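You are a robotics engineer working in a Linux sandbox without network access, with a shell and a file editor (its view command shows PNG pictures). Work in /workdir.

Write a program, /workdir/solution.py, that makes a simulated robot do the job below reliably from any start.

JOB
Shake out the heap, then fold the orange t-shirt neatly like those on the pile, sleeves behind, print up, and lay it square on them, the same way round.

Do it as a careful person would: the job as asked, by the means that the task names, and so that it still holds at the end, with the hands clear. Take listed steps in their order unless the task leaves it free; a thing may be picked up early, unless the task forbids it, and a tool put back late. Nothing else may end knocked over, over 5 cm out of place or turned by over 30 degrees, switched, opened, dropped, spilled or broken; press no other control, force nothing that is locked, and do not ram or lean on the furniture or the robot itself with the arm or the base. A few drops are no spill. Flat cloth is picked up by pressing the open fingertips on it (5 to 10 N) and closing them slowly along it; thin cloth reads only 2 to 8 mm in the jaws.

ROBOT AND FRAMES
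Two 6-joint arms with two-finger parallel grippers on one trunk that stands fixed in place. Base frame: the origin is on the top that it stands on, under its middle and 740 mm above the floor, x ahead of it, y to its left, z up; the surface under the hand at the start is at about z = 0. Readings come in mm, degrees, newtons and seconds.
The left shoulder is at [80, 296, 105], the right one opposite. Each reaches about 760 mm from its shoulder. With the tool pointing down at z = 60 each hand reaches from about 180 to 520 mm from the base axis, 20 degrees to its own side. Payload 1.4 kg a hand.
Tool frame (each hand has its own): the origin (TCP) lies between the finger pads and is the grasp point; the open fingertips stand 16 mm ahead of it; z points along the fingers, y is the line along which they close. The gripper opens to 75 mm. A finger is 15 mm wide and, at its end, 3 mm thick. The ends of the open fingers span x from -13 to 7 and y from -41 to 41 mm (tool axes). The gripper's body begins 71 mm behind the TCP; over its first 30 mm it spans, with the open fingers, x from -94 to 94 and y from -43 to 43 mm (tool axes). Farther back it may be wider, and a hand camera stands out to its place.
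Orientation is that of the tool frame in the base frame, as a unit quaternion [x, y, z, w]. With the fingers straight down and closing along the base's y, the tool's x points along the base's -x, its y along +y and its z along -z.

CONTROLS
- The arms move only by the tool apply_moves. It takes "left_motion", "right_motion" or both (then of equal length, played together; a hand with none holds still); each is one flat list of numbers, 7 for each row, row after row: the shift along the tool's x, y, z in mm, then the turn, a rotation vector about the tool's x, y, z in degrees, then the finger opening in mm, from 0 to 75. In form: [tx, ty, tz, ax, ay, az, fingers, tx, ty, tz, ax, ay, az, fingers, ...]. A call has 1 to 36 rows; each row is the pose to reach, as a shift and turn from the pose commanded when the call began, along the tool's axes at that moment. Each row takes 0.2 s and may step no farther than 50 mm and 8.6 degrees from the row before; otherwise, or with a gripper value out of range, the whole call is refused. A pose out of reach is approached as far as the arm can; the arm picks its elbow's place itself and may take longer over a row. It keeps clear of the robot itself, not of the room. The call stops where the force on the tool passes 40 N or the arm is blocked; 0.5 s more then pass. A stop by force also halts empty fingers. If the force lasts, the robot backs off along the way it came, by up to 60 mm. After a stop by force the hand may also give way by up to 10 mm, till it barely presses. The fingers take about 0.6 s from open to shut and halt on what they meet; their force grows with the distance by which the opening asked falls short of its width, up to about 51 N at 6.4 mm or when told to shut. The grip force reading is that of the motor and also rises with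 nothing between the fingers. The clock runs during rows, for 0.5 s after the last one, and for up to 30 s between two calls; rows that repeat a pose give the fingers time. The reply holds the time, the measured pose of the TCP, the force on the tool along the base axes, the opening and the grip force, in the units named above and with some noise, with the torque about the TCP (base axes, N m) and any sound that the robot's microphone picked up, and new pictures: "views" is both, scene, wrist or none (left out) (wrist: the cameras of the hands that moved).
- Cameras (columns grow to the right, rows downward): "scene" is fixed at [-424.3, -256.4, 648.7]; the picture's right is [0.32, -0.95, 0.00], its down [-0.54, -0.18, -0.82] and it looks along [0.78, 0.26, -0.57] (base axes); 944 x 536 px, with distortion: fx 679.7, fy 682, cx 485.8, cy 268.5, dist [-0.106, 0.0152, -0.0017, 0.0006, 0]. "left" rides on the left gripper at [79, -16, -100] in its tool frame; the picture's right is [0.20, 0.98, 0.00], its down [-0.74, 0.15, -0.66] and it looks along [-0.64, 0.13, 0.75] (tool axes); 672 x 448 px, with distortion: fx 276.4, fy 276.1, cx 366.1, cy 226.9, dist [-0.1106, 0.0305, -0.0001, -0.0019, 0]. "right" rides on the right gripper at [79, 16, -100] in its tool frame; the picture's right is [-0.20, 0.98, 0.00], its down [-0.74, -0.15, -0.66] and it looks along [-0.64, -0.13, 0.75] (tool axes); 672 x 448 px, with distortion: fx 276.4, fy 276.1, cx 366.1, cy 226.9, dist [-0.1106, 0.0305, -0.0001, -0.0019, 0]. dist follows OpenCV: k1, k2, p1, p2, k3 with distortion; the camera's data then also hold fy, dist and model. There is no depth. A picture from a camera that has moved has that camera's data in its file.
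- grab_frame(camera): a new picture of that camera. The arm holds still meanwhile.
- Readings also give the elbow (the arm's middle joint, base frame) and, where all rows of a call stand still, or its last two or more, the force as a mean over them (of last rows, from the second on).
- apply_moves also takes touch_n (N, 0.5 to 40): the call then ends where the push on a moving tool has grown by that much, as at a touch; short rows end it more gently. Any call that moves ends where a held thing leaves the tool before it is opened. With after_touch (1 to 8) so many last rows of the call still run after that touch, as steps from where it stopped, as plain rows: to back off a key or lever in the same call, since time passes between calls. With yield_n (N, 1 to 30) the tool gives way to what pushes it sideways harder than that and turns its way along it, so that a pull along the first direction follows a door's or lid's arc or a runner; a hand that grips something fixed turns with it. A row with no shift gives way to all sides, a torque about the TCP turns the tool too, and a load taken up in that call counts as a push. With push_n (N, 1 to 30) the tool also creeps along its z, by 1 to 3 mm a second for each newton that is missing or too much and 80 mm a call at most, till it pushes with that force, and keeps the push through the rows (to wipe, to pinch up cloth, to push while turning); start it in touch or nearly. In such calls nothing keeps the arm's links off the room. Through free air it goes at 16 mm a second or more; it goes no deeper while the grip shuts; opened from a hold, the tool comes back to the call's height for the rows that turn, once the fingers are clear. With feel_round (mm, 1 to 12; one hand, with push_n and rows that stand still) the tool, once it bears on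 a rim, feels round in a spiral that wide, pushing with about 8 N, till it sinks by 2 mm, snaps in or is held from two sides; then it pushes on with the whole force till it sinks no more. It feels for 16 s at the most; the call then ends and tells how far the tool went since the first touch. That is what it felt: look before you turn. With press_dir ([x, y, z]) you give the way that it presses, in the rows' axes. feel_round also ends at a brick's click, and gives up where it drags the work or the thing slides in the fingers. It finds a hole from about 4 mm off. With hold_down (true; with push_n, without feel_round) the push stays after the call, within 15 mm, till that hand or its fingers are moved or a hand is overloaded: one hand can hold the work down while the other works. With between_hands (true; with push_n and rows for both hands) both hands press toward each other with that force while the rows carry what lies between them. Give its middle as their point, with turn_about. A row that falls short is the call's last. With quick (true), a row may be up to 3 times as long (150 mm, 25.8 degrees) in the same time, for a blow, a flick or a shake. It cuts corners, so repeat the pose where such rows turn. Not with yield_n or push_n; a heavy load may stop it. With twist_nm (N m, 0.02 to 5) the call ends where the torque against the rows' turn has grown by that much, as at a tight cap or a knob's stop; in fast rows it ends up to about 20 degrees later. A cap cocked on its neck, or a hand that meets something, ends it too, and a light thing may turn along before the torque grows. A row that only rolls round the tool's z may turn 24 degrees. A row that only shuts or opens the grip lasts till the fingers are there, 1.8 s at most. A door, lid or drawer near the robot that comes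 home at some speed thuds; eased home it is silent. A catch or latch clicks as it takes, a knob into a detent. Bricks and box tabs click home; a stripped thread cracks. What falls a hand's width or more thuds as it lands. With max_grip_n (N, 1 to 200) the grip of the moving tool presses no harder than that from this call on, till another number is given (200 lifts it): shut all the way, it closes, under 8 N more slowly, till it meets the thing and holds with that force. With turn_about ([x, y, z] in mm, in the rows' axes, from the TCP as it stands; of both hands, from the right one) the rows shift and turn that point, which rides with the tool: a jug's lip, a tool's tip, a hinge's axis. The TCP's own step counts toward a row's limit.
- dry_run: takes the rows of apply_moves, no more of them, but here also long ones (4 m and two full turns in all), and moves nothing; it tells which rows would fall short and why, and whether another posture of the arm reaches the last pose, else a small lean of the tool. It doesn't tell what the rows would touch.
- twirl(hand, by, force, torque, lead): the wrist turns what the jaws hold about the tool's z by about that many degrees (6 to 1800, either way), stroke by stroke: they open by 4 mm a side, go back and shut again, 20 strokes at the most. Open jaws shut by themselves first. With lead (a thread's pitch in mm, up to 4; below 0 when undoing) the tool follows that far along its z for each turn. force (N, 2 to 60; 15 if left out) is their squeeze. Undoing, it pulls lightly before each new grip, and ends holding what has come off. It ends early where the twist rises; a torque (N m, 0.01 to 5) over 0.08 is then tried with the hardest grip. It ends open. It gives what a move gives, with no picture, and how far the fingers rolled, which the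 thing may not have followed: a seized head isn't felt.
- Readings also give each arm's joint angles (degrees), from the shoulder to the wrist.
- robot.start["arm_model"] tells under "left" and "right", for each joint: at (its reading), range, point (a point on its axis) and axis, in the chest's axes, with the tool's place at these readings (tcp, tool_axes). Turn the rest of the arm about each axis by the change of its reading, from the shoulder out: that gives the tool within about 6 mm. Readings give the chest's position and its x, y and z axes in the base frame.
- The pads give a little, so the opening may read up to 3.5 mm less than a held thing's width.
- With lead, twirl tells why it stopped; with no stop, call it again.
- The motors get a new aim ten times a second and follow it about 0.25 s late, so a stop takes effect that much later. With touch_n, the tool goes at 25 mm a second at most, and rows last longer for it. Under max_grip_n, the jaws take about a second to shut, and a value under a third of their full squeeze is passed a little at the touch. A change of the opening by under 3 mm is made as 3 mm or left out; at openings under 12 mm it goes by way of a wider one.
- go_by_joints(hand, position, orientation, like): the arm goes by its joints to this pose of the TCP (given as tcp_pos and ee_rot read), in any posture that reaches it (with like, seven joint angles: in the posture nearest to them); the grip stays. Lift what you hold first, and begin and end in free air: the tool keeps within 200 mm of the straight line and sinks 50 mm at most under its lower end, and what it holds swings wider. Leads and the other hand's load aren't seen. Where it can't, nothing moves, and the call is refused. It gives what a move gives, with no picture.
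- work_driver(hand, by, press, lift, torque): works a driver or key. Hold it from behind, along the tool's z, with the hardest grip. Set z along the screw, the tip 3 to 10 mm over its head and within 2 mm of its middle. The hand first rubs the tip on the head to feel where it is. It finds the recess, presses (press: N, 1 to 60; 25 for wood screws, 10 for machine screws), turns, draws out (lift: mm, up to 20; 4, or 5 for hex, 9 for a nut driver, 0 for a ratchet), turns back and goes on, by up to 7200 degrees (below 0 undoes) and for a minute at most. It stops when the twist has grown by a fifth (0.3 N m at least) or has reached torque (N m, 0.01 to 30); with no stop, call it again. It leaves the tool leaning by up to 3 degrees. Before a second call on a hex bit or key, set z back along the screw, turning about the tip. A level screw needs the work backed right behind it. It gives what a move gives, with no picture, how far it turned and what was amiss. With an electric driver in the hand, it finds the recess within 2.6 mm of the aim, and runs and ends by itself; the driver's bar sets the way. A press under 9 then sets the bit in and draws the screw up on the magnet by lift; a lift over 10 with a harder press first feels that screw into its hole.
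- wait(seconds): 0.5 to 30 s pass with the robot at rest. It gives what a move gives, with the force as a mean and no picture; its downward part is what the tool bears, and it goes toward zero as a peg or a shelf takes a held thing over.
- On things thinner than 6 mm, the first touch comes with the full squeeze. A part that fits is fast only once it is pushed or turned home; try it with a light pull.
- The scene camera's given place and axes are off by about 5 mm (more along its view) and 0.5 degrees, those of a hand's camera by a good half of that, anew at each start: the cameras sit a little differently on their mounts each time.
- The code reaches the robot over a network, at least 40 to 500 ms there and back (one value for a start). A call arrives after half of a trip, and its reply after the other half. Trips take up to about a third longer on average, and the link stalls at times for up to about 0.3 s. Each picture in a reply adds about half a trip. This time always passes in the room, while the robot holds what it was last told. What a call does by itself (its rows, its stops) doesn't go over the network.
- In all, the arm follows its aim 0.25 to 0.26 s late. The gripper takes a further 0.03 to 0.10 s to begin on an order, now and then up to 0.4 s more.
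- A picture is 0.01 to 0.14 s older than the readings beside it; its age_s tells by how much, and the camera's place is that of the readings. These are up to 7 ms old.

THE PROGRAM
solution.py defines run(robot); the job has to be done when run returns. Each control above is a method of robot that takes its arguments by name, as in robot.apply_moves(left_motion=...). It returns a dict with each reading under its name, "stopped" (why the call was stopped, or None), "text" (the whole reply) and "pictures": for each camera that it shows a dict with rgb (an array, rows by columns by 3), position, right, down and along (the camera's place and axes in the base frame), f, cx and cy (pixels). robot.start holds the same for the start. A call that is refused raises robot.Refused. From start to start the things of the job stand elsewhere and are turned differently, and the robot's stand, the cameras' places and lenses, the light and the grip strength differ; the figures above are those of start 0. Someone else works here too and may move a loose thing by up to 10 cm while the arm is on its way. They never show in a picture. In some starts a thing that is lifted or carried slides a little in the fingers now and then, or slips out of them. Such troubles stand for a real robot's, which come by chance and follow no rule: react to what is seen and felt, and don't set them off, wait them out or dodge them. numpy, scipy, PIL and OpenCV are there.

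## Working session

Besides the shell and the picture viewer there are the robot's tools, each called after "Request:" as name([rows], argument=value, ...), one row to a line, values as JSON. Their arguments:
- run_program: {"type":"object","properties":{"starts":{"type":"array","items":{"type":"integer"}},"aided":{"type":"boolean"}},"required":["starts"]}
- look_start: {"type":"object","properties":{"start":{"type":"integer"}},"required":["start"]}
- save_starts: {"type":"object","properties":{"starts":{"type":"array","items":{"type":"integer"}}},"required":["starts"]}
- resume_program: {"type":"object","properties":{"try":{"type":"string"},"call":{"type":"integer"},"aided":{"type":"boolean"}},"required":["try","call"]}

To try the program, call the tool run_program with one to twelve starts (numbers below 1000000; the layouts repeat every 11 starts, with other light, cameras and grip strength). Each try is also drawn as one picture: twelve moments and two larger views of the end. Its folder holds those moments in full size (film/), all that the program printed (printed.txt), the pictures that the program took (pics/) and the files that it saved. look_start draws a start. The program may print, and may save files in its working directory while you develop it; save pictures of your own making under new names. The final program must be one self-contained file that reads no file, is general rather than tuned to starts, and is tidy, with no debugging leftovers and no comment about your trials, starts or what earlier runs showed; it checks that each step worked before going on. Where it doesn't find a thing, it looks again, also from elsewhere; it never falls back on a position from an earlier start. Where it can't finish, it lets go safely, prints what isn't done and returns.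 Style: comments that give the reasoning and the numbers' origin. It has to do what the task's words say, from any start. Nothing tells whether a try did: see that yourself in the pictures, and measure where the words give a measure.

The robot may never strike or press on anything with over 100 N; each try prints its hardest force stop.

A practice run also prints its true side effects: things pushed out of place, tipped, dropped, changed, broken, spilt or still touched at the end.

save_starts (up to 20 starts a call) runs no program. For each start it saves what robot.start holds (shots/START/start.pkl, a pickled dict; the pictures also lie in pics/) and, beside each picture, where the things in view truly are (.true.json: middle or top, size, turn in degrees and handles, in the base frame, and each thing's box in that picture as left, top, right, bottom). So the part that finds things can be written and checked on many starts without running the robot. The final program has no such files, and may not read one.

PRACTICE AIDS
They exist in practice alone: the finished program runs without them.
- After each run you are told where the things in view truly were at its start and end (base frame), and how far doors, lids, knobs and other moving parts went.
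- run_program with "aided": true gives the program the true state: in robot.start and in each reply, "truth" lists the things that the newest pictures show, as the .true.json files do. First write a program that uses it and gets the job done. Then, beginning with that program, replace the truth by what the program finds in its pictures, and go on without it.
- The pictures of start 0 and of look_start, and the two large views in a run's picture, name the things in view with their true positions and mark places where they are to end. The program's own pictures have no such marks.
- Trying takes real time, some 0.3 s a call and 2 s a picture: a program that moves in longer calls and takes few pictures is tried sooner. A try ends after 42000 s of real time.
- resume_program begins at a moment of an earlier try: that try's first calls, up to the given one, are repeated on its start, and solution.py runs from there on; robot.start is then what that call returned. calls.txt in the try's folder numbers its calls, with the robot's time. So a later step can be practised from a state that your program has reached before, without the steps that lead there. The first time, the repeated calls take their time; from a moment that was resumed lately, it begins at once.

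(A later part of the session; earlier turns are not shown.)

```bash
cd /workdir; cat dev/e10.py; cat src/b_vision.py
```

```text
LIMIT = 3700
F = 83.
def hanging(w, spy, tag):
    cv2.imwrite('h%02d_%s.jpg' % (COUNT[0], tag), w.grab('scene')['rgb'][..., ::-1])
def begin(spy):
    w = Spreader(spy)
    pics = [w.picture(c, spy.start['pictures'][c]) for c in ('left', 'right', 'scene')]
    for q in ([22, -8, 92, 84, 90, -60], [-5, -14, 102, 64, 90, 50], SURVEY):
        w.go({h: np.array(q, float) for h in HANDS}, {'hold': HANDS, 'rows': 2})
        pics += [w.picture(h) for h in HANDS]
    pics.append(w.picture('scene'))
    for c in ('left', 'right', 'scene'):
        own = [p for p in pics if (p.hand or 'scene') == c]; w.wood[c] = wood_colour(own)
        for p in own: p.wood = w.wood[c]
    n = calibrate(pics, w.arms); measure_room(pics, w.room)
    log('calib', n, w.room.far, w.room.left, w.room.right, w.wood)
    save_state(w)
    with open('calib.pkl', 'wb') as f: pickle.dump([dict(p.__dict__, rgb=cv2.imencode('.png', p.rgb)[1], free=cv2.imencode('.png', p.free)[1]) for p in pics], f)
    return w, Sight(pics[-3:-1], w.room, 10)
class Strip:
    def __init__(self, sight, up):
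        out = left_of(up); along = sight.outline @ up
        edge = np.array([sight.border(sight.centre + (t - sight.centre @ up) * up, out) for t in np.linspace(along.min() + 40, along.max() - 70, 12)])
        slope, offset = np.polyfit(edge @ up, edge @ out, 1)
        self.up = unit(up + slope * out); self.inward = -left_of(self.up)
        self.top, _, self.misfit = sight.yoke(self.up, YOKE[np.abs(YOKE[:, 1]) <= 70])
        self.half = (self.top - offset * out) @ self.inward; self.origin = self.top - self.half * self.inward
        self.length = (self.top - sight.border(self.top - 200 * self.up, -self.up)) @ self.up
        self.widths = [(sight.border(self.at(t, 40), self.inward) - self.origin) @ self.inward for t in (70, 130, 200, 280, self.length - 35)]
        log('strip half %.0f length %.0f misfit %.1f' % (self.half, self.length, self.misfit), np.round(self.widths))
    def at(self, down, across): return self.origin - down * self.up + across * self.inward
def fold_over(w, travel, peak, land, tilt=0.0):
    """travel: {hand: xy vector}"""
    a = {h: w.arms[h].tip() for h in travel}; R = {h: w.arms[h].orientation() for h in travel}; steps = []
    for f in (.08, .2, .35, .5, .65, .8, .92, 1):
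        st = {'pace': .55}
        for h, d in travel.items():
            n = np.linalg.norm(d); z = min(peak[h], 6 + .95 * n * f, land + .9 * n * (1 - f))
            st[h] = (xyz(a[h][:2] + f * d, z), turn(tilt * f * unit(np.cross([0, 0, 1.], xyz(d, 0)))) @ R[h])
        steps.append(st)
    w.go(*steps[:4]); w.check_hold(list(travel)); hanging(w, w.robot, 'mid'); w.go(*steps[4:]); w.check_hold(list(travel))
    w.release(list(travel), 28, 30 * unit(sum(travel.values())), 55)
def second_fold(w, s, spy, var):
    st = Strip(s, direction(-90)); W = np.clip(2 * st.half, 168, 178); n = st.inward
    hem = s.border(st.at(st.length - 24, W), n) - 13 * n
    rel = s.outline - st.origin; part = s.outline[(rel @ st.up > -230)]; b = (part - st.origin) @ n
    cuff = part[b > b.max() - 30].mean(0); sleeve = s.border(cuff - 40 * n, n) - 14 * n; sleeve = sleeve + n * min(0, (sleeve[0] - 108) / -n[0])
    gs = {'left': (hem, heading(n)), 'right': (sleeve, heading(n))}; cost, gs = w.best_grasps(gs); log('cost', cost)
    show(s, 'fold1', [hem, sleeve, st.top], [[st.at(0, 0), st.at(st.length, 0), st.at(st.length, W), st.at(0, W)]], spy=spy)
    w.pinch(gs, opening=30, toward=-n)
    d = {h: (w.arms[h].tip()[:2] - st.origin) @ n - W for h in HANDS}; log('flaps', d)
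    fold_over(w, {h: -2 * d[h] * n for h in HANDS}, {h: 22 + .55 * d[h] for h in HANDS}, 20, 15)
def half_fold(w, s, spy, var):
    st = Strip(s, direction(-90)); u, n = st.up, st.inward; mid = st.widths[2] / 2; fold = st.length / 2 + 12
    if '2' in var:
        spots = [s.border(st.at(70, b), u) - 20 * u for b in (20, st.widths[0] - 20)]
        cost, gs = w.best_grasps({h: (p, heading(n)) for h, p in zip(HANDS, spots)}); log('cost', cost)
        show(s, 'strip', spots, spy=spy); w.pinch(gs, opening=36)
    else:
        spot = s.border(st.at(70, mid), u) - 15 * u; cost, gs = w.best_grasps({'left': (spot, heading(u))}); log('cost', cost)
        show(s, 'strip', [spot], spy=spy); w.pinch(gs, opening=34, toward=-u)
    travel = {h: -2 * ((w.arms[h].tip()[:2] - st.at(fold, 0)) @ u) * u for h in gs}
    fold_over(w, travel, dict.fromkeys(gs, 135 if 'H' in var else 75 if 'L' in var else 100), 26, 0 if '2' in var else 55)
    return -u
class Packet:
    def __init__(self, sight, up):
        xy = sight.grid.xy[sight.mask]; best = None
        for u in direction(heading(up) + np.arange(-40, 41, 1.)).T:
            low, high = np.percentile(xy @ np.array([u, left_of(u)]).T, [1, 99], axis=0)
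            if best is None or np.prod(high - low) < best[0]: best = (np.prod(high - low), u, low, high)
        _, self.up, low, high = best; self.size = (high - low) / .98 + 3; self.centre = (low + high) / 2 @ [self.up, left_of(self.up)]
        log('packet', self.centre, heading(self.up), self.size, 'fill %.2f' % (sight.area / np.prod(self.size)))
    def box(self): return self.centre + np.array([[-1, -1], [-1, 1], [1, 1], [1, -1]]) * self.size / 2 @ [self.up, left_of(self.up)]
def tow_plan(w, pk, goal, goal_up, leads):
    best = None; t = np.linspace(0, 1, 41)[:, None]
    for lead in leads:
        d = np.min(pk.size / 2 / (np.abs(direction(lead)) + 1e-6)) - 12; behind = 72 ** 2 / d + 10
        e0, e1 = direction(heading(pk.up) + lead), direction(heading(goal_up) + lead); a0, a1 = pk.centre - behind * e0, goal - behind * e1; D = np.linalg.norm(a1 - a0)
        for k0, k1 in itertools.product((.15, .3, .45, .6, .8, 1.), (.05, .1, .2, .3, .45, .6)):
            p = [a0, a0 + k0 * D * e0, a1 - k1 * D * e1, a1]
            axle = (1 - t) ** 3 * p[0] + 3 * t * (1 - t) ** 2 * p[1] + 3 * t * t * (1 - t) * p[2] + t ** 3 * p[3]
            e = unit((1 - t) ** 2 * (p[1] - p[0]) + 2 * t * (1 - t) * (p[2] - p[1]) + t * t * (p[3] - p[2]))
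            yaw = np.degrees(np.unwrap(np.arctan2(e[:, 1], e[:, 0]))) - lead; up = direction(yaw).T; centre = axle + behind * e
            far = centre[:, 0] + np.abs(up) @ pk.size / 2 - (w.room.far - 10)
            cost = 3 * np.maximum(far, 0).max() ** 2
            for foot, r in ((w.arms['right'].base, 62), (w.arms['left'].base, 62), (np.zeros(2), 62)):
                rel = foot - centre; gap = np.linalg.norm(np.maximum(np.abs(np.c_[(rel * up).sum(1), (rel * left_of(up)).sum(1)]) - pk.size / 2, 0), axis=1)
                cost += 3 * np.maximum(r - gap, 0).max() ** 2
            step = np.linalg.norm(np.diff(axle, axis=0), axis=1) + 1e-6; near = np.linalg.norm(centre - goal, axis=1)[1:] < 200
            cost += (np.diff(yaw) ** 2 / step * (1 + 5 * near)).sum()
            if best is None or cost < best[0]: best = (cost, lead, centre + d * e, yaw, centre, d)
    log('tow plan cost %.0f lead %.0f' % best[:2]); return best
def tow(w, s, pk, goal, goal_up, leads, top, lift, tilt, spy):
    h = 'right'; cost, lead, grip, yaw, centre, d = tow_plan(w, pk, goal, goal_up, leads); e = direction(heading(pk.up) + lead)
    edge = s.border(pk.centre, e); show(s, 'packet', [edge], [pk.box(), np.vstack([grip, grip[::-1]])], spy=spy, z=12)
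    w.scoop(h, edge, -e, tilt, 16 if tilt > 30 else 8, 62 if tilt > 30 else 50); w.check_hold([h]); R = w.arms[h].orientation(); g0 = w.arms[h].tip()[:2]
    rel = (g0 - pk.centre) @ e; log('grip at %.0f planned %.0f' % (rel, d)); steps = []
    pick = [k for k in range(41) if k % 4 == 0 or abs(yaw[k] - yaw[k - 1]) > 4]
    for k in pick[1:]:
        e = direction(yaw[k] + lead); left = np.linalg.norm(np.diff(centre[k:], axis=0), axis=1).sum(); tip = centre[k] + rel * e
        z = np.interp(left, [0, 70, 300, 370], [top + 16, top + lift, top + lift, 25]) if top else 22 - 8 * (k == 40)
        tip = tip - .35 * max(0, z - top - 20) * e
        steps.append({h: (xyz(tip, z), turn([0, 0, yaw[k] - yaw[0]]) @ R), 'pace': .5})
    w.go({h: w.raised(h, 22), 'pace': .5}, *steps[:-3]); hanging(w, spy, 'tow'); w.go(*steps[-3:]); w.check_hold([h]); log('tip', w.arms[h].tip(), 'wanted', steps[-1][h][0])
    back = -w.arms[h].orientation()[:, 2]; tip = w.arms[h].tip(); R = w.arms[h].orientation()
    w.go({h: (tip + [0, 0, 6], R), 'grip': 26., 'rows': 3}, {h: (tip + 50 * back, R), 'pace': .4}, {h: (tip + 50 * back + [0, 0, 90], R)})
def look_pile(w, spy, tag, centre, c):
    ps = []
    for off in (-70 * c, 70 * c):
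        ps.append(w.look_at('right', xyz(centre, 40), 340, off))
    ps.append(w.picture('scene')); x, y = centre; g = Grid((x - 200, x + 200), (y - 280, y + 280), 1.0)
    box = centre + np.array([[-1, -1], [-1, 1], [1, 1], [1, -1]]) * [99.5, 90] @ [c, left_of(c)]
    s = Sight.__new__(Sight); s.pictures = ps; s.outline = np.zeros((0, 2)); s.area = 0; s.unseen = []
    show(s, tag, [], [box], spy=spy, grid=g, z=52 if tag == 'end' else 38)
def again(w, z, fn):
    for k in range(3):
        try: return fn(w.survey(z))
        except Missed: log('MISSED')
    raise Trouble('missed thrice')
def fold_all(w, flat, spy, var, centre, c):
    try: w.lay_crosswise(flat, -F)
    except Missed: again(w, 3, lambda s: w.lay_crosswise(Flat(s), -F))
    again(w, 6, lambda s: second_fold(w, s, spy, var))
    up = again(w, 8, lambda s: half_fold(w, s, spy, var)); s = w.survey(12); pk = Packet(s, up); hanging(w, spy, 'packet')
    if 'S' in var:
        tow(w, s, pk, np.array([215., -100]), c, [180], 0, 0, 15, spy); s = w.survey(12); pk = Packet(s, c)
        tow(w, s, pk, centre, c, range(-170, -85, 8), 41, 30, 15, spy)
    else: tow(w, s, pk, centre, c, [180], 41, 75 if 'U' in var else 28, 50, spy)
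    look_pile(w, spy, 'end', centre, c)
def experiment(spy):
    var = VARIANTS[START]; log('variant', var)
    w, s = begin(spy)
    pile = [t for t in spy.start['truth'] if 'blue' in t['name']][0]; c = direction(pile['yaw'] + 90); centre = np.array(pile['centre'][:2])
    fold_all(w, w.shake_out(s), spy, var, centre, c)
VARIANTS = {-1: 'HS', 0: 'HS', 2: 'LB', 3: '2B', 5: 'LS', 6: 'HBU', 7: '2S', 8: 'MB', 9: 'HBU', 10: 'MB', 11: 'LS', 13: '2BU', 15: 'MS'}


# ---------------------------------------------------------------- pictures

class Picture:
    """A picture with its lens and the camera's best known place."""

    def __init__(self, data, hand=None, q=None):
        self.rgb, self.hand, self.q = data["rgb"], hand, q
        self.matrix = np.array([[data["f"], 0, data["cx"]], [0, data.get("fy", data["f"]), data["cy"]], [0, 0, 1.0]])
        self.dist = np.array(data.get("dist", np.zeros(5)), float)
        self.place = np.array(data["position"], float)
        self.axes = np.stack([data["right"], data["down"], data["along"]], 1).astype(float)
        self.free, self.wood = None, None

    def project(self, points):
        d = (np.asarray(points, float) - self.place) @ self.axes
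        x, y = (d[..., i] / np.maximum(d[..., 2], 1.0) for i in (0, 1))
        k1, k2, p1, p2, k3 = self.dist
        r2 = x * x + y * y
        k = 1 + r2 * (k1 + r2 * (k2 + r2 * k3))
        uv = np.stack([x * k + 2 * p1 * x * y + p2 * (r2 + 2 * x * x), y * k + p1 * (r2 + 2 * y * y) + 2 * p2 * x * y], -1)
        uv = uv * self.matrix.diagonal()[:2] + self.matrix[:2, 2]
        return np.where(((d[..., 2] > 1) & (r2 < 3.5))[..., None], uv, -1000.0).astype(np.float32)

    def sample(self, image, points, outside=0):
        uv = self.project(points)
        return cv2.remap(image, uv[..., 0], uv[..., 1], cv2.INTER_LINEAR, borderValue=(outside,) * 4)

    def logs(self):
        return np.log(cv2.GaussianBlur(self.rgb.astype(np.float32), (0, 0), 0.7) + 4)


class Grid:
    """A map of part of the table: rows run against x and columns against y."""

    def __init__(self, x, y, cell):
        self.cell, self.corner = cell, np.array([x[1], y[1]], float)
        self.xy = np.stack(np.meshgrid(np.arange(x[1], x[0], -cell), np.arange(y[1], y[0], -cell), indexing="ij"), -1)

    def at(self, z):
        return np.dstack([self.xy, np.full(self.xy.shape[:2], float(z))])

    def to_xy(self, row_col):
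        return self.corner - self.cell * np.asarray(row_col, float)

    def to_cell(self, xy):
        return (self.corner - np.asarray(xy, float)) / self.cell

    def read(self, image, xy):
        cells = self.to_cell(xy)
        return ndimage.map_coordinates(np.asarray(image, np.float32), [cells[..., 0], cells[..., 1]], order=1, mode="nearest")


def blur(image, sigma, weight=None):
    if weight is None:
        return cv2.GaussianBlur(np.asarray(image, np.float32), (0, 0), sigma)
    return blur(image * weight, sigma) / (blur(weight, sigma) + 1e-4)


def disc(radius):
    return cv2.getStructuringElement(cv2.MORPH_ELLIPSE, (2 * int(radius) + 1,) * 2)


def morph(mask, operation, radius):
    return cv2.morphologyEx(mask.astype(np.uint8), operation, disc(radius)) > 0


def chroma(logs):
    """log(R/G) and log(G/B): shade drops out, and a colour cast only shifts them."""
    return logs[..., :2] - logs[..., 1:]


# The open gripper as the left hand's camera sees it, in focal lengths from the picture's centre.
# The right camera sees its mirror image.
OWN_GRIPPER = np.array([[-0.28, -0.21], [-0.88, 0.27], [-0.70, 0.58], [-0.52, 0.85], [0.52, 0.85], [0.77, 0.54],
                        [0.50, 0.11], [0.28, -0.11], [0.22, 0.41], [0.05, 0.41], [0.0, 0.48], [-0.42, 0.47]])


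def unhidden(picture, balls):
    """Which pixels are not covered by the camera's own gripper or by the given balls."""
    free = np.ones(picture.rgb.shape[:2], np.uint8)
    if picture.hand:
        outline = OWN_GRIPPER * [SIDE[picture.hand], 1] * picture.matrix[0, 0] + picture.matrix[:2, 2]
        cv2.fillPoly(free, [outline.astype(np.int32)], 0)
        free = cv2.erode(free, disc(8))
    for ball in balls:
        sight = unit(ball[:3] - picture.place)
        across = unit(np.cross(sight, [0.3, 0.2, 1.0]))
        ring = np.array([direction(a) for a in range(0, 360, 30)]) @ [across, np.cross(sight, across)]
        uv = picture.project(ball[:3] + 1.1 * ball[3] * ring)
        if (uv[:, 0] > -999).sum() > 2:
            cv2.fillConvexPoly(free, cv2.convexHull(uv[uv[:, 0] > -999].astype(np.int32)), 0)
    free[:2], free[-2:], free[:, :2], free[:, -2:] = 0, 0, 0, 0
    return cv2.erode(free, disc(4))


def wood_colour(pictures):
    """The chroma of the bare table in one camera's pictures: the commonest one where the table should be."""
    points = Grid((100, 420), (-420, 420), 5.0).at(0)
    colours = np.vstack([p.sample(chroma(p.logs()), points)[(p.sample(p.free, points) > 0) & (p.sample(p.rgb[..., 0], points) < 250)]
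                         for p in pictures])
    counts, a, b = np.histogram2d(*colours.T, bins=75, range=[[-0.4, 1.1]] * 2)
    i, j = np.unravel_index(blur(counts, 1.2).argmax(), counts.shape)
    return np.array([a[i], b[j]], np.float32) + 0.01


def bare_wood(picture, grid):
    """Log brightness of the table from above, and where bare wood is seen."""
    points = grid.at(0)
    logs = picture.sample(picture.logs(), points)
    off = np.abs(blur(chroma(logs), 1.5) - picture.wood)
    bare = (picture.sample(picture.free, points) > 0) & (off[..., 0] < 0.08) & (off[..., 1] < 0.11)
    return logs.mean(-1), bare & (logs[..., 0] < np.log(252))


# ---------------------------------------------------------------- calibration

def grain(picture, grid):
    """The wood's grain and marks from above, evened out in contrast so that shadows drop out."""
    shade, bare = bare_wood(picture, grid)
    steep = picture.place[2] / np.linalg.norm(grid.at(0) - picture.place, axis=-1) > 0.42
    bare = morph(morph(bare & steep, cv2.MORPH_CLOSE, 1), cv2.MORPH_ERODE, 2).astype(np.float32)
    detail = blur(shade, 1.0, bare) - blur(shade, 3.5, bare)
    return bare * detail / np.sqrt(blur(detail ** 2, 8, bare) + 1e-5), cv2.blur(bare, (49, 49))


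def match_grain(first, second, grid, search, tolerance):
    """Pairs of table points that show the same patch of grain in two pictures."""
    (a, a_share), (b, b_share), half = first, second, 24
    b = cv2.copyMakeBorder(b, *[search] * 4, cv2.BORDER_CONSTANT)
    pairs = []
    for i in range(half, a.shape[0] - half, half):
        for j in range(half, a.shape[1] - half, half):
            if a_share[i, j] < 0.7 or b_share[i, j] < 0.6:
                continue
            fit = cv2.matchTemplate(b[i - half:i + half + 1 + 2 * search, j - half:j + half + 1 + 2 * search],
                                    a[i - half:i + half + 1, j - half:j + half + 1], cv2.TM_CCORR_NORMED)
            _, top, _, (x, y) = cv2.minMaxLoc(fit)
            if top > 0.4 and 0 < x < 2 * search and 0 < y < 2 * search:
                dy, dx = ((q - p) / (2 * (2 * top - p - q) + 1e-9)
                          for p, q in ((fit[y - 1, x], fit[y + 1, x]), (fit[y, x - 1], fit[y, x + 1])))
                pairs.append(grid.to_xy([[i, j], [i + y + dy - search, j + x + dx - search]]))
    if len(pairs) < 6:
        return np.zeros((0, 2, 2))
    pairs = np.array(pairs)
    _, agree = cv2.estimateAffine2D(pairs[:, 0].copy(), pairs[:, 1].copy(), ransacReprojThreshold=tolerance)
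    return pairs[agree.ravel() > 0] if agree is not None and agree.sum() >= 6 else pairs[:0]


def camera_slopes(arm, q):
    """How a hand camera's turn (degrees) and place (mm) follow the arm's 15 unknown errors."""
    turns, shifts = arm.links(np.array([q, arm.zero]))
    axes = (turns @ arm.axes[..., None])[..., 0]
    points = (turns @ arm.points[..., None])[..., 0] + shifts
    tcp, tool_axes, _ = arm.read_pose(np.array([q, arm.zero]))
    # The errors are taken about the start posture, where the TCP is right to a few millimetres.
    home = np.radians(np.cross(axes[1], tcp[1] - points[1])).T
    swing = np.radians(np.cross(axes[0], arm.lens(tcp[0], tool_axes[0])[0] - points[0])).T
    none = np.zeros((3, 3))
    return np.block([[axes[0].T, none, tool_axes[0], none], [swing - home, np.eye(3), none, tool_axes[0]]]), home


def calibrate(pictures, arms):
    """Finds the arms' and cameras' errors that make all pictures agree about the table's grain.

    The hands stand 2 to 6 degrees from their readings, which is centimetres on the table. Nearly
    all of it acts as fixed offsets of the wrist's joints. Returns the number of matched patches."""
    n, grid = len(pictures), Grid((-50, 450), (-640, 640), 1.5)
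    spread = np.r_[0.4, 0.4, 0.5, 2.0, 2.0, 2.5, [2.5] * 3, [0.3] * 3, [2.2] * 3]
    slopes, own = np.zeros((n, 6, 2, 15)), np.tile([0.5] * 3 + [6.0] * 3, (n, 1))      # scene camera, as stated
    for i, p in enumerate(pictures):
        if p.hand:
            slopes[i, :, HANDS.index(p.hand)] = camera_slopes(arms[p.hand], p.q)[0]
            own[i] = [0.25] * 3 + [1.0] * 3            # play in the joints, different in each picture
    slopes, prior = slopes.reshape(6 * n, 30), np.tile(spread, 2) ** 2
    stiffness = np.linalg.inv(slopes * prior @ slopes.T + np.diag(own.ravel() ** 2))
    places, axes = np.array([p.place for p in pictures]), np.array([p.axes for p in pictures])
    errors, count = np.zeros((n, 6)), 0

    def on_table(errors, which, rays):
        origin, ray = (places + errors[:, 3:])[which], ((turn(errors[:, :3]) @ axes)[which] @ rays[..., None])[..., 0]
        return origin[:, :2] - ray[:, :2] * (origin[:, 2] / ray[:, 2])[:, None]

    for search, scale in ((30, 6.0), (8, 1.5)):          # coarse, then fine: cells to search, mm to tolerate
        grains = [grain(p, grid) for p in pictures]
        found = [(i, j, match_grain(grains[i], grains[j], grid, search, 2 * scale)) for i in range(n) for j in range(i)]
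        which = np.concatenate([np.tile([i, j], (len(m), 1)) for i, j, m in found])
        spots, count = np.concatenate([m for _, _, m in found]), len(which)
        if count == 0:
            break
        sight = np.dstack([spots, np.zeros((count, 2))]) - np.array([p.place for p in pictures])[which]
        rays = (sight[:, :, None] @ np.array([p.axes for p in pictures])[which])[:, :, 0]
        for _ in range(8):
            hits = [on_table(errors, which[:, s], rays[:, s]) for s in (0, 1)]
            miss, slope = hits[0] - hits[1], np.zeros((count, 2, n, 6))
            for k, nudge in enumerate(0.01 * np.eye(6)):
                for s, sign in ((0, 100), (1, -100)):
                    slope[np.arange(count), :, which[:, s], k] = sign * (on_table(errors + nudge, which[:, s], rays[:, s]) - hits[s])
            # Neighbouring patches overlap and err together, so each counts as if good to 3 mm only.
            weight = np.repeat(1 / (1 + (miss ** 2).sum(1) / scale ** 2) / 9, 2)
            slope = slope.reshape(2 * count, 6 * n)
            errors -= np.linalg.solve(slope.T * weight @ slope + stiffness,
                                      slope.T @ (weight * miss.ravel()) + stiffness @ errors.ravel()).reshape(n, 6)
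        for p, place, frame, error in zip(pictures, places, axes, errors):
            p.place, p.axes = place + error[3:], turn(error[:3]) @ frame
    for h, found in zip(HANDS, (prior * (slopes.T @ stiffness @ errors.ravel())).reshape(2, 15)):
        arm = arms[h]
        arm.shift = found[6:9] - camera_slopes(arm, arm.zero)[1] @ found[:6]
        arm.offset, arm.mount_turn, arm.mount_shift = found[:6], found[9:12], found[12:]
    return count
```

View /workdir/start0/pics/000_scene.png

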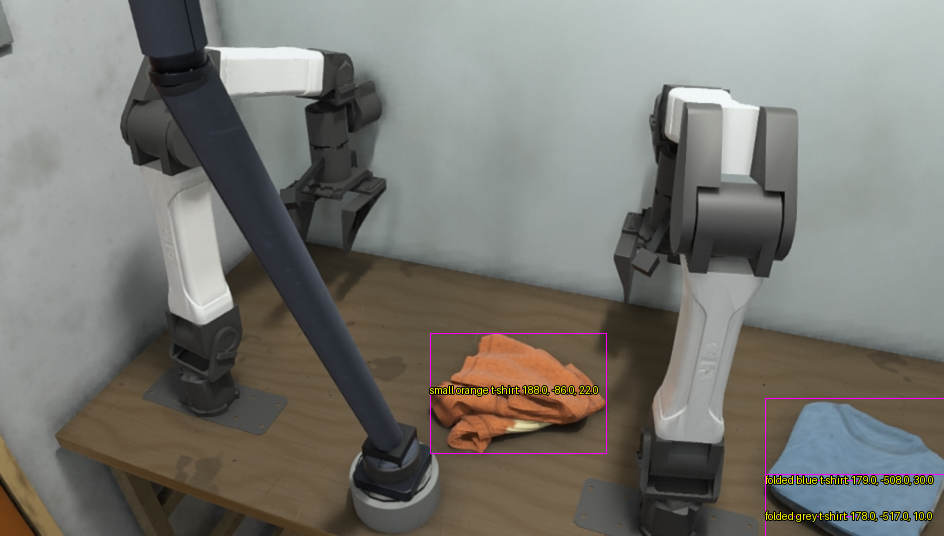

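```bash
cd /workdir; for s in 0 3 8 9 13; do echo == $s; grep -E "view|strip half|flaps|packet|variant" runs/016_start$s/log.txt | tail -14; done; cat tmp/mont.py; cat tmp/crop.py; cat tmp/lv.py
```

```text
== 0
  view 6 spread call 67 area 44688 unseen 0
  view 7 hem call 81 area 66792 unseen 0
  view 8 side-118 call 96 area 88720 unseen 0
  view 9 side-83 call 112 area 92176 unseen 0
strip half 80 length 391 misfit 2.0 [230. 234. 217. 220. 222.]
  view 10 fold1 call 127 area 82636 unseen 0
flaps {'left': np.float64(23.999979581230576), 'right': np.float64(40.10717117543703)}
strip half 84 length 388 misfit 3.0 [148. 144. 154. 159. 161.]
  view 11 strip call 138 area 57476 unseen 0
packet [324.7  97.7] 91.7750620133349 [187.1 173.8] fill 0.77
  view 12 packet call 150 area 25064 unseen 0
packet [212.1 -78.4] -8.0 [188.1 176. ] fill 0.94
  view 13 packet call 163 area 31108 unseen 0
  view 14 end call 178 area 0 unseen 0
== 3
  view 3 trail call 34 area 31616 unseen 0
  view 4 spread call 45 area 53844 unseen 0
  view 5 spread call 57 area 51336 unseen 0
  view 6 hem call 69 area 65384 unseen 0
  view 7 side-118 call 82 area 86340 unseen 0
  view 8 side-83 call 98 area 91456 unseen 0
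strip half 82 length 393 misfit 1.5 [223. 230. 223. 224. 224.]
  view 9 fold1 call 111 area 84556 unseen 0
flaps {'left': np.float64(28.995928157106675), 'right': np.float64(36.93239110416641)}
strip half 89 length 387 misfit 1.5 [169. 150. 152. 159. 162.]
  view 10 strip call 122 area 59936 unseen 0
packet [299.  141.6] 90.56660401749245 [166.8 195.4] fill 0.90
  view 11 packet call 134 area 29400 unseen 0
  view 12 end call 151 area 0 unseen 0
== 8
  view 3 spread call 34 area 42088 unseen 0
  view 4 spread call 46 area 40688 unseen 0
  view 5 spread call 58 area 56528 unseen 0
  view 6 hem call 70 area 64748 unseen 0
  view 7 side-118 call 85 area 89060 unseen 0
  view 8 side-83 call 100 area 89848 unseen 0
strip half 85 length 386 misfit 2.6 [215. 227. 217. 222. 226.]
  view 9 fold1 call 113 area 81472 unseen 0
flaps {'left': np.float64(27.99997573755951), 'right': np.float64(29.56801320770765)}
strip half 84 length 382 misfit 2.9 [182. 184. 169. 163. 156.]
  view 10 strip call 124 area 62836 unseen 0
packet [316.8  90. ] 91.4790505383908 [193.4 187.9] fill 0.88
  view 11 packet call 136 area 32012 unseen 0
  view 12 end call 152 area 0 unseen 0
== 9
  view 2 trail call 23 area 43892 unseen 0
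  view 3 spread call 34 area 39660 unseen 0
  view 4 spread call 48 area 55684 unseen 0
  view 5 hem call 60 area 47052 unseen 0
  view 6 side118 call 73 area 80356 unseen 0
  view 7 side-83 call 88 area 98380 unseen 0
strip half 84 length 392 misfit 1.5 [196. 253. 217. 216. 214.]
  view 8 fold1 call 101 area 82836 unseen 0
flaps {'left': np.float64(14.97979910754006), 'right': np.float64(54.10302063449666)}
strip half 81 length 387 misfit 1.8 [162. 174. 180. 184. 180.]
  view 9 strip call 112 area 66408 unseen 0
packet [299.6  90.8] 89.33054890681385 [188.2 214.4] fill 0.83
  view 10 packet call 124 area 33460 unseen 0
  view 11 end call 140 area 0 unseen 0
== 13
  view 2 spread call 26 area 47792 unseen 0
  view 3 spread call 40 area 39700 unseen 0
  view 4 hem call 52 area 65168 unseen 0
  view 5 side118 call 67 area 91660 unseen 0
  view 6 side118 call 81 area 100608 unseen 0
  view 7 side-83 call 94 area 100724 unseen 0
strip half 81 length 390 misfit 2.0 [215. 214. 222. 224. 219.]
  view 8 fold1 call 107 area 82140 unseen 0
flaps {'left': np.float64(20.94906073746634), 'right': np.float64(17.24580449839803)}
strip half 73 length 384 misfit 2.2 [204. 191. 175. 183. 187.]
  view 9 strip call 118 area 70004 unseen 0
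packet [279.1 117.8] 98.50986728949933 [161.5 254.7] fill 0.87
  view 10 packet call 130 area 35932 unseen 0
  view 11 end call 146 area 0 unseen 0
import sys,glob,cv2,numpy as np,os
# mont.py out cols width files...
out=sys.argv[1]; cols=int(sys.argv[2]); W=int(sys.argv[3]); ims=[]
fs=sys.argv[4:]
H=None
for f in fs:
    im=cv2.imread(f)
    if H is None: H=int(W*im.shape[0]/im.shape[1])
    s=min(W/im.shape[1],H/im.shape[0]); im=cv2.resize(im,None,fx=s,fy=s,interpolation=cv2.INTER_AREA if s<1 else cv2.INTER_CUBIC)
    c=np.zeros((H,W,3),np.uint8); c[:min(H,im.shape[0]),:min(W,im.shape[1])]=im[:H,:W]
    parts=f.split('/'); run=[p for p in parts if '_start' in p]
    cv2.putText(c,(run[0].replace('start','') if run else '')+' '+os.path.basename(f)[:-4],(3,14),0,.5,(0,255,255),1); ims.append(c)
while len(ims)%cols: ims.append(np.zeros_like(ims[0]))
cv2.imwrite(out,np.vstack([np.hstack(ims[i:i+cols]) for i in range(0,len(ims),cols)]))
# crop.py out cols file:x,y,z,size ...
from lv import *
ims=[]; cols=int(sys.argv[2])
for a in sys.argv[3:]:
    f,spec=a.split(':'); x,y,z,size=map(float,spec.split(',')); p=loadv(os.path.dirname(f)+'/calib.pkl')[2]; im=cv2.imread(f)
    c=np.array([x,y,z]); u,v=p.project(c[None])[0]; r=size*p.matrix[0,0]/np.linalg.norm(c-p.place)/2; k=250/r
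    o=cv2.warpAffine(im,np.array([[k,0,250-k*u],[0,k,175-k*v]]),(500,350),flags=cv2.INTER_CUBIC); cv2.putText(o,f[12:-4],(3,14),0,.5,(0,255,255),1); ims.append(o)
while len(ims)%cols: ims.append(0*ims[0])
cv2.imwrite(sys.argv[1],np.vstack([np.hstack(ims[i:i+cols]) for i in range(0,len(ims),cols)]))
import os,time,sys,glob,re,ast; ns={}
exec(open('/workdir/solution.py').read(),ns); globals().update(ns)
def loadv(path):
    out=[]
    for d in pickle.load(open(path,'rb')):
        p=Picture.__new__(Picture); p.__dict__.update(d); p.rgb=cv2.imdecode(d['rgb'],1); p.free=cv2.imdecode(d['free'],0); out.append(p)
    return out
def room_of(run):
    r=Room(); m=re.search(r'calib \S+ (\S+) (\S+) (\S+)',open(run+'/log.txt').read())
    r.far,r.left,r.right=map(float,m.groups()) if m else (444,460,-740); return r
def truths(run):
    out={}; t=None
    for l in open(run+'/log.txt'):
        if '   truth' in l:
            try: t=ast.literal_eval(l[l.index('{'):])
            except Exception: pass
        m=re.match(r'\s+view (\d+) (\S+)',l)
        if m: out[int(m.group(1))]=(m.group(2),t)
    return out
```

```bash
cd /workdir; python3 tmp/mont.py tmp/m.jpg 3 600 runs/016_start{0,3,8}/v*_side-83.jpg runs/016_start{0,3,8}/v*_fold1.jpg runs/016_start{0,3,8}/v*_strip.jpg; ls -la tmp/m.jpg
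```

```text
-rw-r--r-- 1 agent agent 475259 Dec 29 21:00 tmp/m.jpg
```

View /workdir/tmp/m.jpg

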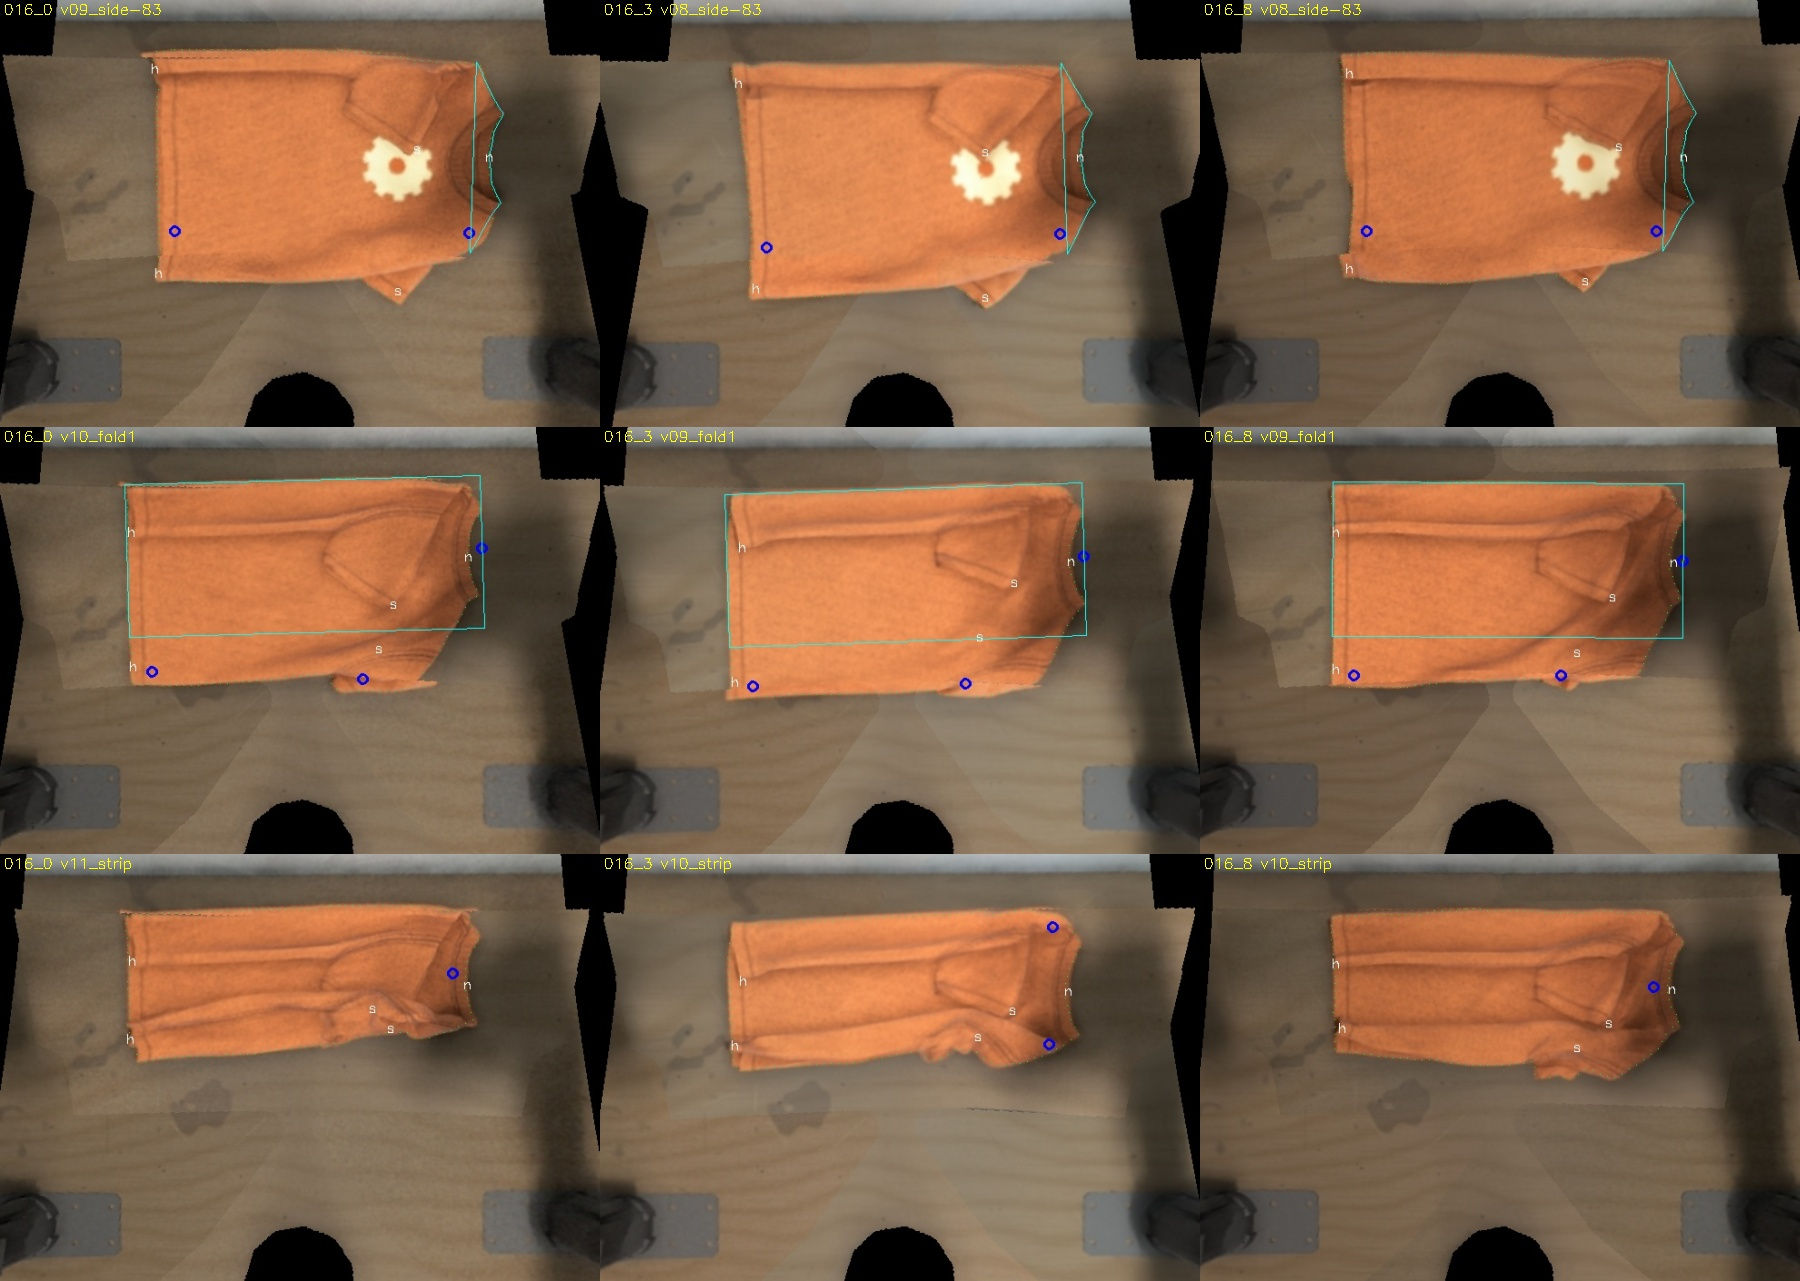

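```bash
cd /workdir; ls runs/ | tr '\n' ' '; echo; ls runs/012_start0; sed -n 1,121p dev/e8.py
```

```text
002_start12 003_start0 004_start0 004_start2 004_start5 004_start6 005_start0 005_start2 005_start3 005_start4 005_start5 005_start6 005_start7 005_start8 008_start0 008_start10 008_start11 008_start13 008_start15 008_start2 008_start3 008_start5 008_start6 008_start7 008_start8 008_start9 009_start0 009_start2 009_start3 009_start5 010_start0 010_start10 010_start11 010_start13 010_start15 010_start2 010_start3 010_start5 010_start6 010_start7 010_start8 010_start9 011_start0 011_start2 011_start3 011_start5 012_start0 012_start10 012_start11 012_start13 012_start15 012_start2 012_start3 012_start5 012_start6 012_start7 012_start8 012_start9 013_start0 013_start10 013_start11 013_start13 013_start15 013_start2 013_start3 013_start5 013_start6 013_start7 013_start8 013_start9 014_start5 015_start7 016_start0 016_start10 016_start11 016_start13 016_start15 016_start2 016_start3 016_start5 016_start6 016_start7 016_start8 016_start9 
calls.txt
film
film.png
h03_ends.jpg
h03_ends.pkl
h04_hem.jpg
h04_hem.pkl
h05_fold1.jpg
h05_fold1.pkl
log.txt
pics
printed.txt
solution.py
v01.pkl
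v01_heap.jpg
v02.pkl
v02_trail1.jpg
v03.pkl
v03_ends.jpg
v04.pkl
v04_hem.jpg
v05.pkl
v05_faceup.jpg
def left_of(u): return np.array([-u[1], u[0]])
def hanging(w, spy, tag):
    cv2.imwrite('h%02d_%s.jpg' % (COUNT[0], tag), w.grab('scene')['rgb'][..., ::-1])
    with open('h%02d_%s.pkl' % (COUNT[0], tag), 'wb') as f:
        p = w.reply['pictures']['scene']; pickle.dump((dict(p, rgb=cv2.imencode('.png', p['rgb'])[1]), {h: w.joints(h) for h in HANDS}, spy.truth), f)
def drop(w):
    w.move({h: w.natural(h, (250, SIDE[h] * 140), 40) for h in HANDS}); w.release(HANDS)
def unfold(w, s, spy):
    h = 'right' if s.centre[1] < 0 else 'left'
    far = s.outline[(np.linalg.norm(s.outline - s.centre, axis=1) - 1000 * (s.outline[:, 0] < 130)).argmax()]
    g = corner_grasp(w, s, far); show(s, 'heap', [g[0]], spy=spy)
    w.pinch({h: g}, hover=90); w.trail(h)
    s = w.survey(); h = OTHER[h]
    C = np.array(spy.truth['own_corners'])[:, :2]
    if max(np.linalg.norm(C - e, axis=1).min() for e in s.ends()) > 45:
        g = corner_grasp(w, s, s.ends()[HANDS.index(h)]); show(s, 'trail1', [g[0]], spy=spy)
        w.pinch({h: g}); w.trail(h); s = w.survey()
    kind = 'ends'
    for rnd in range(5):
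        C = np.array(spy.truth['own_corners'])[:, :2]
        near = [s.outline[np.linalg.norm(s.outline - c, axis=1).argmin()] for c in C]
        out = [np.linalg.norm(n - c) < 16 for n, c in zip(near, C)]
        a, b = s.ends(); d = lambda i, j: np.linalg.norm(C[i] - C[j])
        if out[0] and out[1] and d(0, 1) > 200: kind, pts = 'hem', near[:2]
        elif rnd == 0: kind, pts = 'ends', [a, b]
        elif out[2] and out[3] and d(2, 3) > 200 and kind != 'sleeves': kind, pts = 'sleeves', near[2:]
        else:
            n = unit([(b - a)[1], -(b - a)[0]]); c = s.outline[np.abs((s.outline - a) @ n).argmax()]
            kind, pts = 'corner', [c, a if np.linalg.norm(a - c) > np.linalg.norm(b - c) else b]
        gs = best_grasps(w, s, pts)
        if kind == 'hem':
            L, R = sorted(pts, key=lambda p: -p[1]); e = unit(L - R); n = left_of(e) * np.sign((s.centre - L) @ left_of(e))
            alt = {h: (s.border(p - SIDE[h] * 20 * e + 40 * n, -n) + 19 * n, heading(n)) for h, p in zip(HANDS, (L, R))}
            c = w.pinch_postures(alt)[1]; log('  hem cost', c)
            if c < 250: gs = alt
        show(s, kind, [g[0] for g in gs.values()], spy=spy)
        try:
            w.pinch(gs, opening=36 if kind == 'hem' else 40); line = Line(w)
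            line.hang(280, 400 if kind == 'hem' else 350, 290 if kind == 'hem' else 450); log('span', line.span)
            if kind == 'hem':
                w.shake(HANDS, 1); hanging(w, spy, 'hem'); C = np.array(spy.truth['own_corners'])
                way = 1 if C[0, 1] > C[1, 1] else -1
                line.lay([(260 + way * dx, z) for dx, z in ((155, 365), (95, 305), (-55, 155), (-5, 105), (-125, 10))])
                return w.survey(), way
            hanging(w, spy, kind)
            line.lay([(410, 300), (330, 240), (np.interp(line.span, [260, 440], [135, 190]), 90), (np.interp(line.span, [260, 440], [125, 180]), 14)])
        except Trouble as e:
            log('TROUBLE', e); kind = 'none'; drop(w)
        s = w.survey()
    raise Trouble('not flat')
F = 87.
def first_fold(w, s, way, spy, zlay):
    top, u, misfit = s.yoke(np.array([way, 0.])); v = left_of(u)
    shoulder = s.border(top - 70 * u - F * v, u) - 22 * u
    ux = np.array([way, 0.]); vx = left_of(ux)
    a = s.outline @ ux; low = s.outline[a < a.min() + 70]
    corner = low[(low @ (-ux - vx)).argmax()]; other = low[(low @ (-ux + vx)).argmax()]; e = unit(other - corner); n = -left_of(e)
    side = low[(low @ e).argmin()] @ e
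    hem = s.border(corner + (side - corner @ e + 140 - F) * e + 45 * n, -n) + 18 * n
    log('yoke', top, u, misfit, 'hem width', np.linalg.norm(other - corner))
    gs = {'left': (shoulder, heading(v)), 'right': (hem, heading(e))}
    show(s, 'faceup', [shoulder, hem, top, corner, other], [top + YOKE @ [u, v]], spy=spy); log('cost', w.pinch_postures(gs)[1])
    w.pinch(gs, opening=36); line = Line(w); line.hang(270, 340, 360); log('span', line.span)
    w.shake(HANDS, 1, 60); hanging(w, spy, 'fold1')
    if zlay: line.lay([(330, 305), (190, 175), (190, 165), (365, 10)])
    else: line.lay([(190, 305), (140, 245), (370, 10)])
def strip_frame(s):
    y = np.linspace(-110, 110, 12) + s.centre[1]
    edge = np.array([s.border(np.array([s.centre[0], b]), np.array([1., 0])) for b in y])
    slope, x0 = np.polyfit(edge[:, 1], edge[:, 0], 1); u = unit([slope, 1.]); return np.array([x0, 0.]), u, left_of(u)
def second_fold(w, s, spy):
    o, u, v = strip_frame(s); mid = o + 2 * F * v
    inner = o + (2 * F - 14) * v
    gs = {'left': (s.border(inner, u) + 14 * v - 28 * u, heading(v)), 'right': (s.border(inner, -u) + 14 * v + 18 * u, heading(v))}
    show(s, 'fold1', [g[0] for g in gs.values()], [[o - 200 * u, o + 200 * u], [mid - 200 * u, mid + 200 * u]], spy=spy); log('cost', w.pinch_postures(gs)[1])
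    w.pinch(gs, opening=36); line = Line(w); c, al = line.centre, line.heading; line.span += 4
    w.go({**line.at(c - 30 * v, 45, al), 'pace': .6}, {**line.at(c - 125 * v, 128, al), 'pace': .7}, {'hold': HANDS, 'rows': 2}); w.check_hold(HANDS); hanging(w, spy, 'fold2')
    w.go({**line.at(c - 12 * v, 12, al), 'pace': .6}); w.release(HANDS)
def carry(w, spy, faces, hang, tilt):
    """faces: heading toward which the print hangs"""
    h = 'right'; pile = [t for t in spy.start['truth'] if 'blue' in t['name']][0]
    c = direction(pile['yaw'] + 90); end = np.array(pile['centre'][:2]) - 85 * c; top = 41.
    yaw0 = w.yaw(h); yaw1 = yaw0 + wrap(heading(c) - faces); here = w.arms[h].tip()[:2]; base = w.arms[h].base
    start = end + hang * c; a0, a1 = heading(here - base), heading(start - base); z = top + hang + 45
    hanging(w, spy, 'packet'); w.go({'left': SURVEY}); cv2.imwrite('h_left.jpg', w.grab('left')['rgb'][..., ::-1])
    w.go(*[{h: w.natural(h, base + 270 * direction(a0 + f * (a1 - a0)), z, yaw0 + f * (yaw1 - yaw0)), 'pace': .6} for f in (.25, .5, .75)],
         {h: w.natural(h, start + 8 * c, z - 25, yaw1), 'pace': .6}, {'hold': h, 'rows': 3})
    hanging(w, spy, 'over'); w.check_hold([h])
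    ax = np.cross(xyz(c, 0), [0, 0, 1.])
    w.go(*[{h: (xyz(end + f * hang * c, top + 12 + f * (hang - 12)), turn((1 - f) * tilt * ax) @ tool(yaw1)), 'pace': .5} for f in (1, .6, .3, 0)])
    hanging(w, spy, 'placed')
    w.go({h: (w.arms[h].tip() + [0, 0, 8], w.arms[h].orientation()), 'grip': 24., 'rows': 3},
         {h: (w.arms[h].tip() + xyz(-35 * c, 25), w.arms[h].orientation()), 'pace': .4}, {h: (w.arms[h].tip() + xyz(-35 * c, 130), w.arms[h].orientation())})
    q = SURVEY.copy(); q[0] = heading(np.array(pile['centre'][:2]) - base) - 40; q[5] = 60; q[4] = 60
    w.go({h: q, 'grip': OPEN}, {'hold': h, 'rows': 2}); p = w.picture(h); x, y = pile['centre'][:2]; g = Grid((x - 200, x + 200), (y - 280, y + 280), 1.0)
    v = left_of(c); box = np.array([x, y]) + np.array([[-1, -1], [-1, 1], [1, 1], [1, -1]]) * [99.5, 90] @ [c, v]
    s = Sight.__new__(Sight); s.pictures = [p]; s.outline = np.zeros((0, 2)); s.area = 0; s.unseen = 0; s.pale = np.zeros(1)
    show(s, 'pile', [], [box], spy=spy, grid=g, z=50); hanging(w, spy, 'end')
def experiment(spy):
    var = VARIANTS[START]; log('variant', var)
    w, s = begin(spy); s, way = unfold(w, s, spy)
    first_fold(w, s, way, spy, 'z' in var); s = w.survey()
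    if 'z' not in var: second_fold(w, s, spy); s = w.survey()
    o, u, v = strip_frame(s); a = (s.outline - o) @ u; line_at = o + (a.max() - 205) * u + F * v
    near, far = s.border(line_at, v), s.border(line_at, -v); log('strip length', np.ptp(a), 'width', np.linalg.norm(near - far))
    show(s, 'strip', [near, far], spy=spy); h = 'right'
    if '1' in var:
        w.pinch({h: ((near + far) / 2, heading(u))}, opening=70); yaw = w.yaw(h); p = (near + far) / 2
        w.go({h: w.natural(h, p, 100, yaw), 'pace': .5}, {h: w.natural(h, p - [20, 0], 250, yaw), 'pace': .6}, {'hold': h, 'rows': 2})
        return carry(w, spy, heading(u), 170, 40)
    gs = {'left': (far + 12 * v, heading(v)), 'right': (near - 12 * v, heading(v))}; log('cost', w.pinch_postures(gs)[1])
    w.pinch(gs, opening=40); line = Line(w); c, al = line.centre, line.heading
    w.go({**line.at(c, 60, al), 'pace': .5}, {**line.at(c + 50 * u - [15, 0], 220, al), 'pace': .7}, {'hold': HANDS, 'rows': 2}); hanging(w, spy, 'half')
    w.go({**line.at(c + 45 * u - [15, 0], 205, al)}, {**line.at(c - 150 * u - [15, 0], 16, al), 'pace': .6}); w.release(HANDS)
    s = w.survey(10); edge = s.border(s.centre, -u); show(s, 'packet', [edge], spy=spy)
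    if 's' in var: w.scoop(h, edge, u, 50, 22, 55)
    else: w.scoop(h, edge, u, 12, 24, 44)
    yaw = w.yaw(h)
    w.go({h: (xyz(edge + 70 * u, 70), w.arms[h].orientation()), 'pace': .5}, {h: w.natural(h, edge + 150 * u, 200, yaw), 'pace': .6}, {h: w.natural(h, edge + 130 * u - [20, 0], 250, yaw), 'pace': .6}, {'hold': h, 'rows': 2})
    carry(w, spy, heading(u), 180, 45)
VARIANTS = {-1: 's', 0: 's', 2: 'zs', 3: 'p', 4: '1', 5: 's', 6: 'z1', 7: 's', 8: 'zp', 9: '1', 10: 's', 11: 'p', 13: 'zs', 15: '1', 14: 's'}
```

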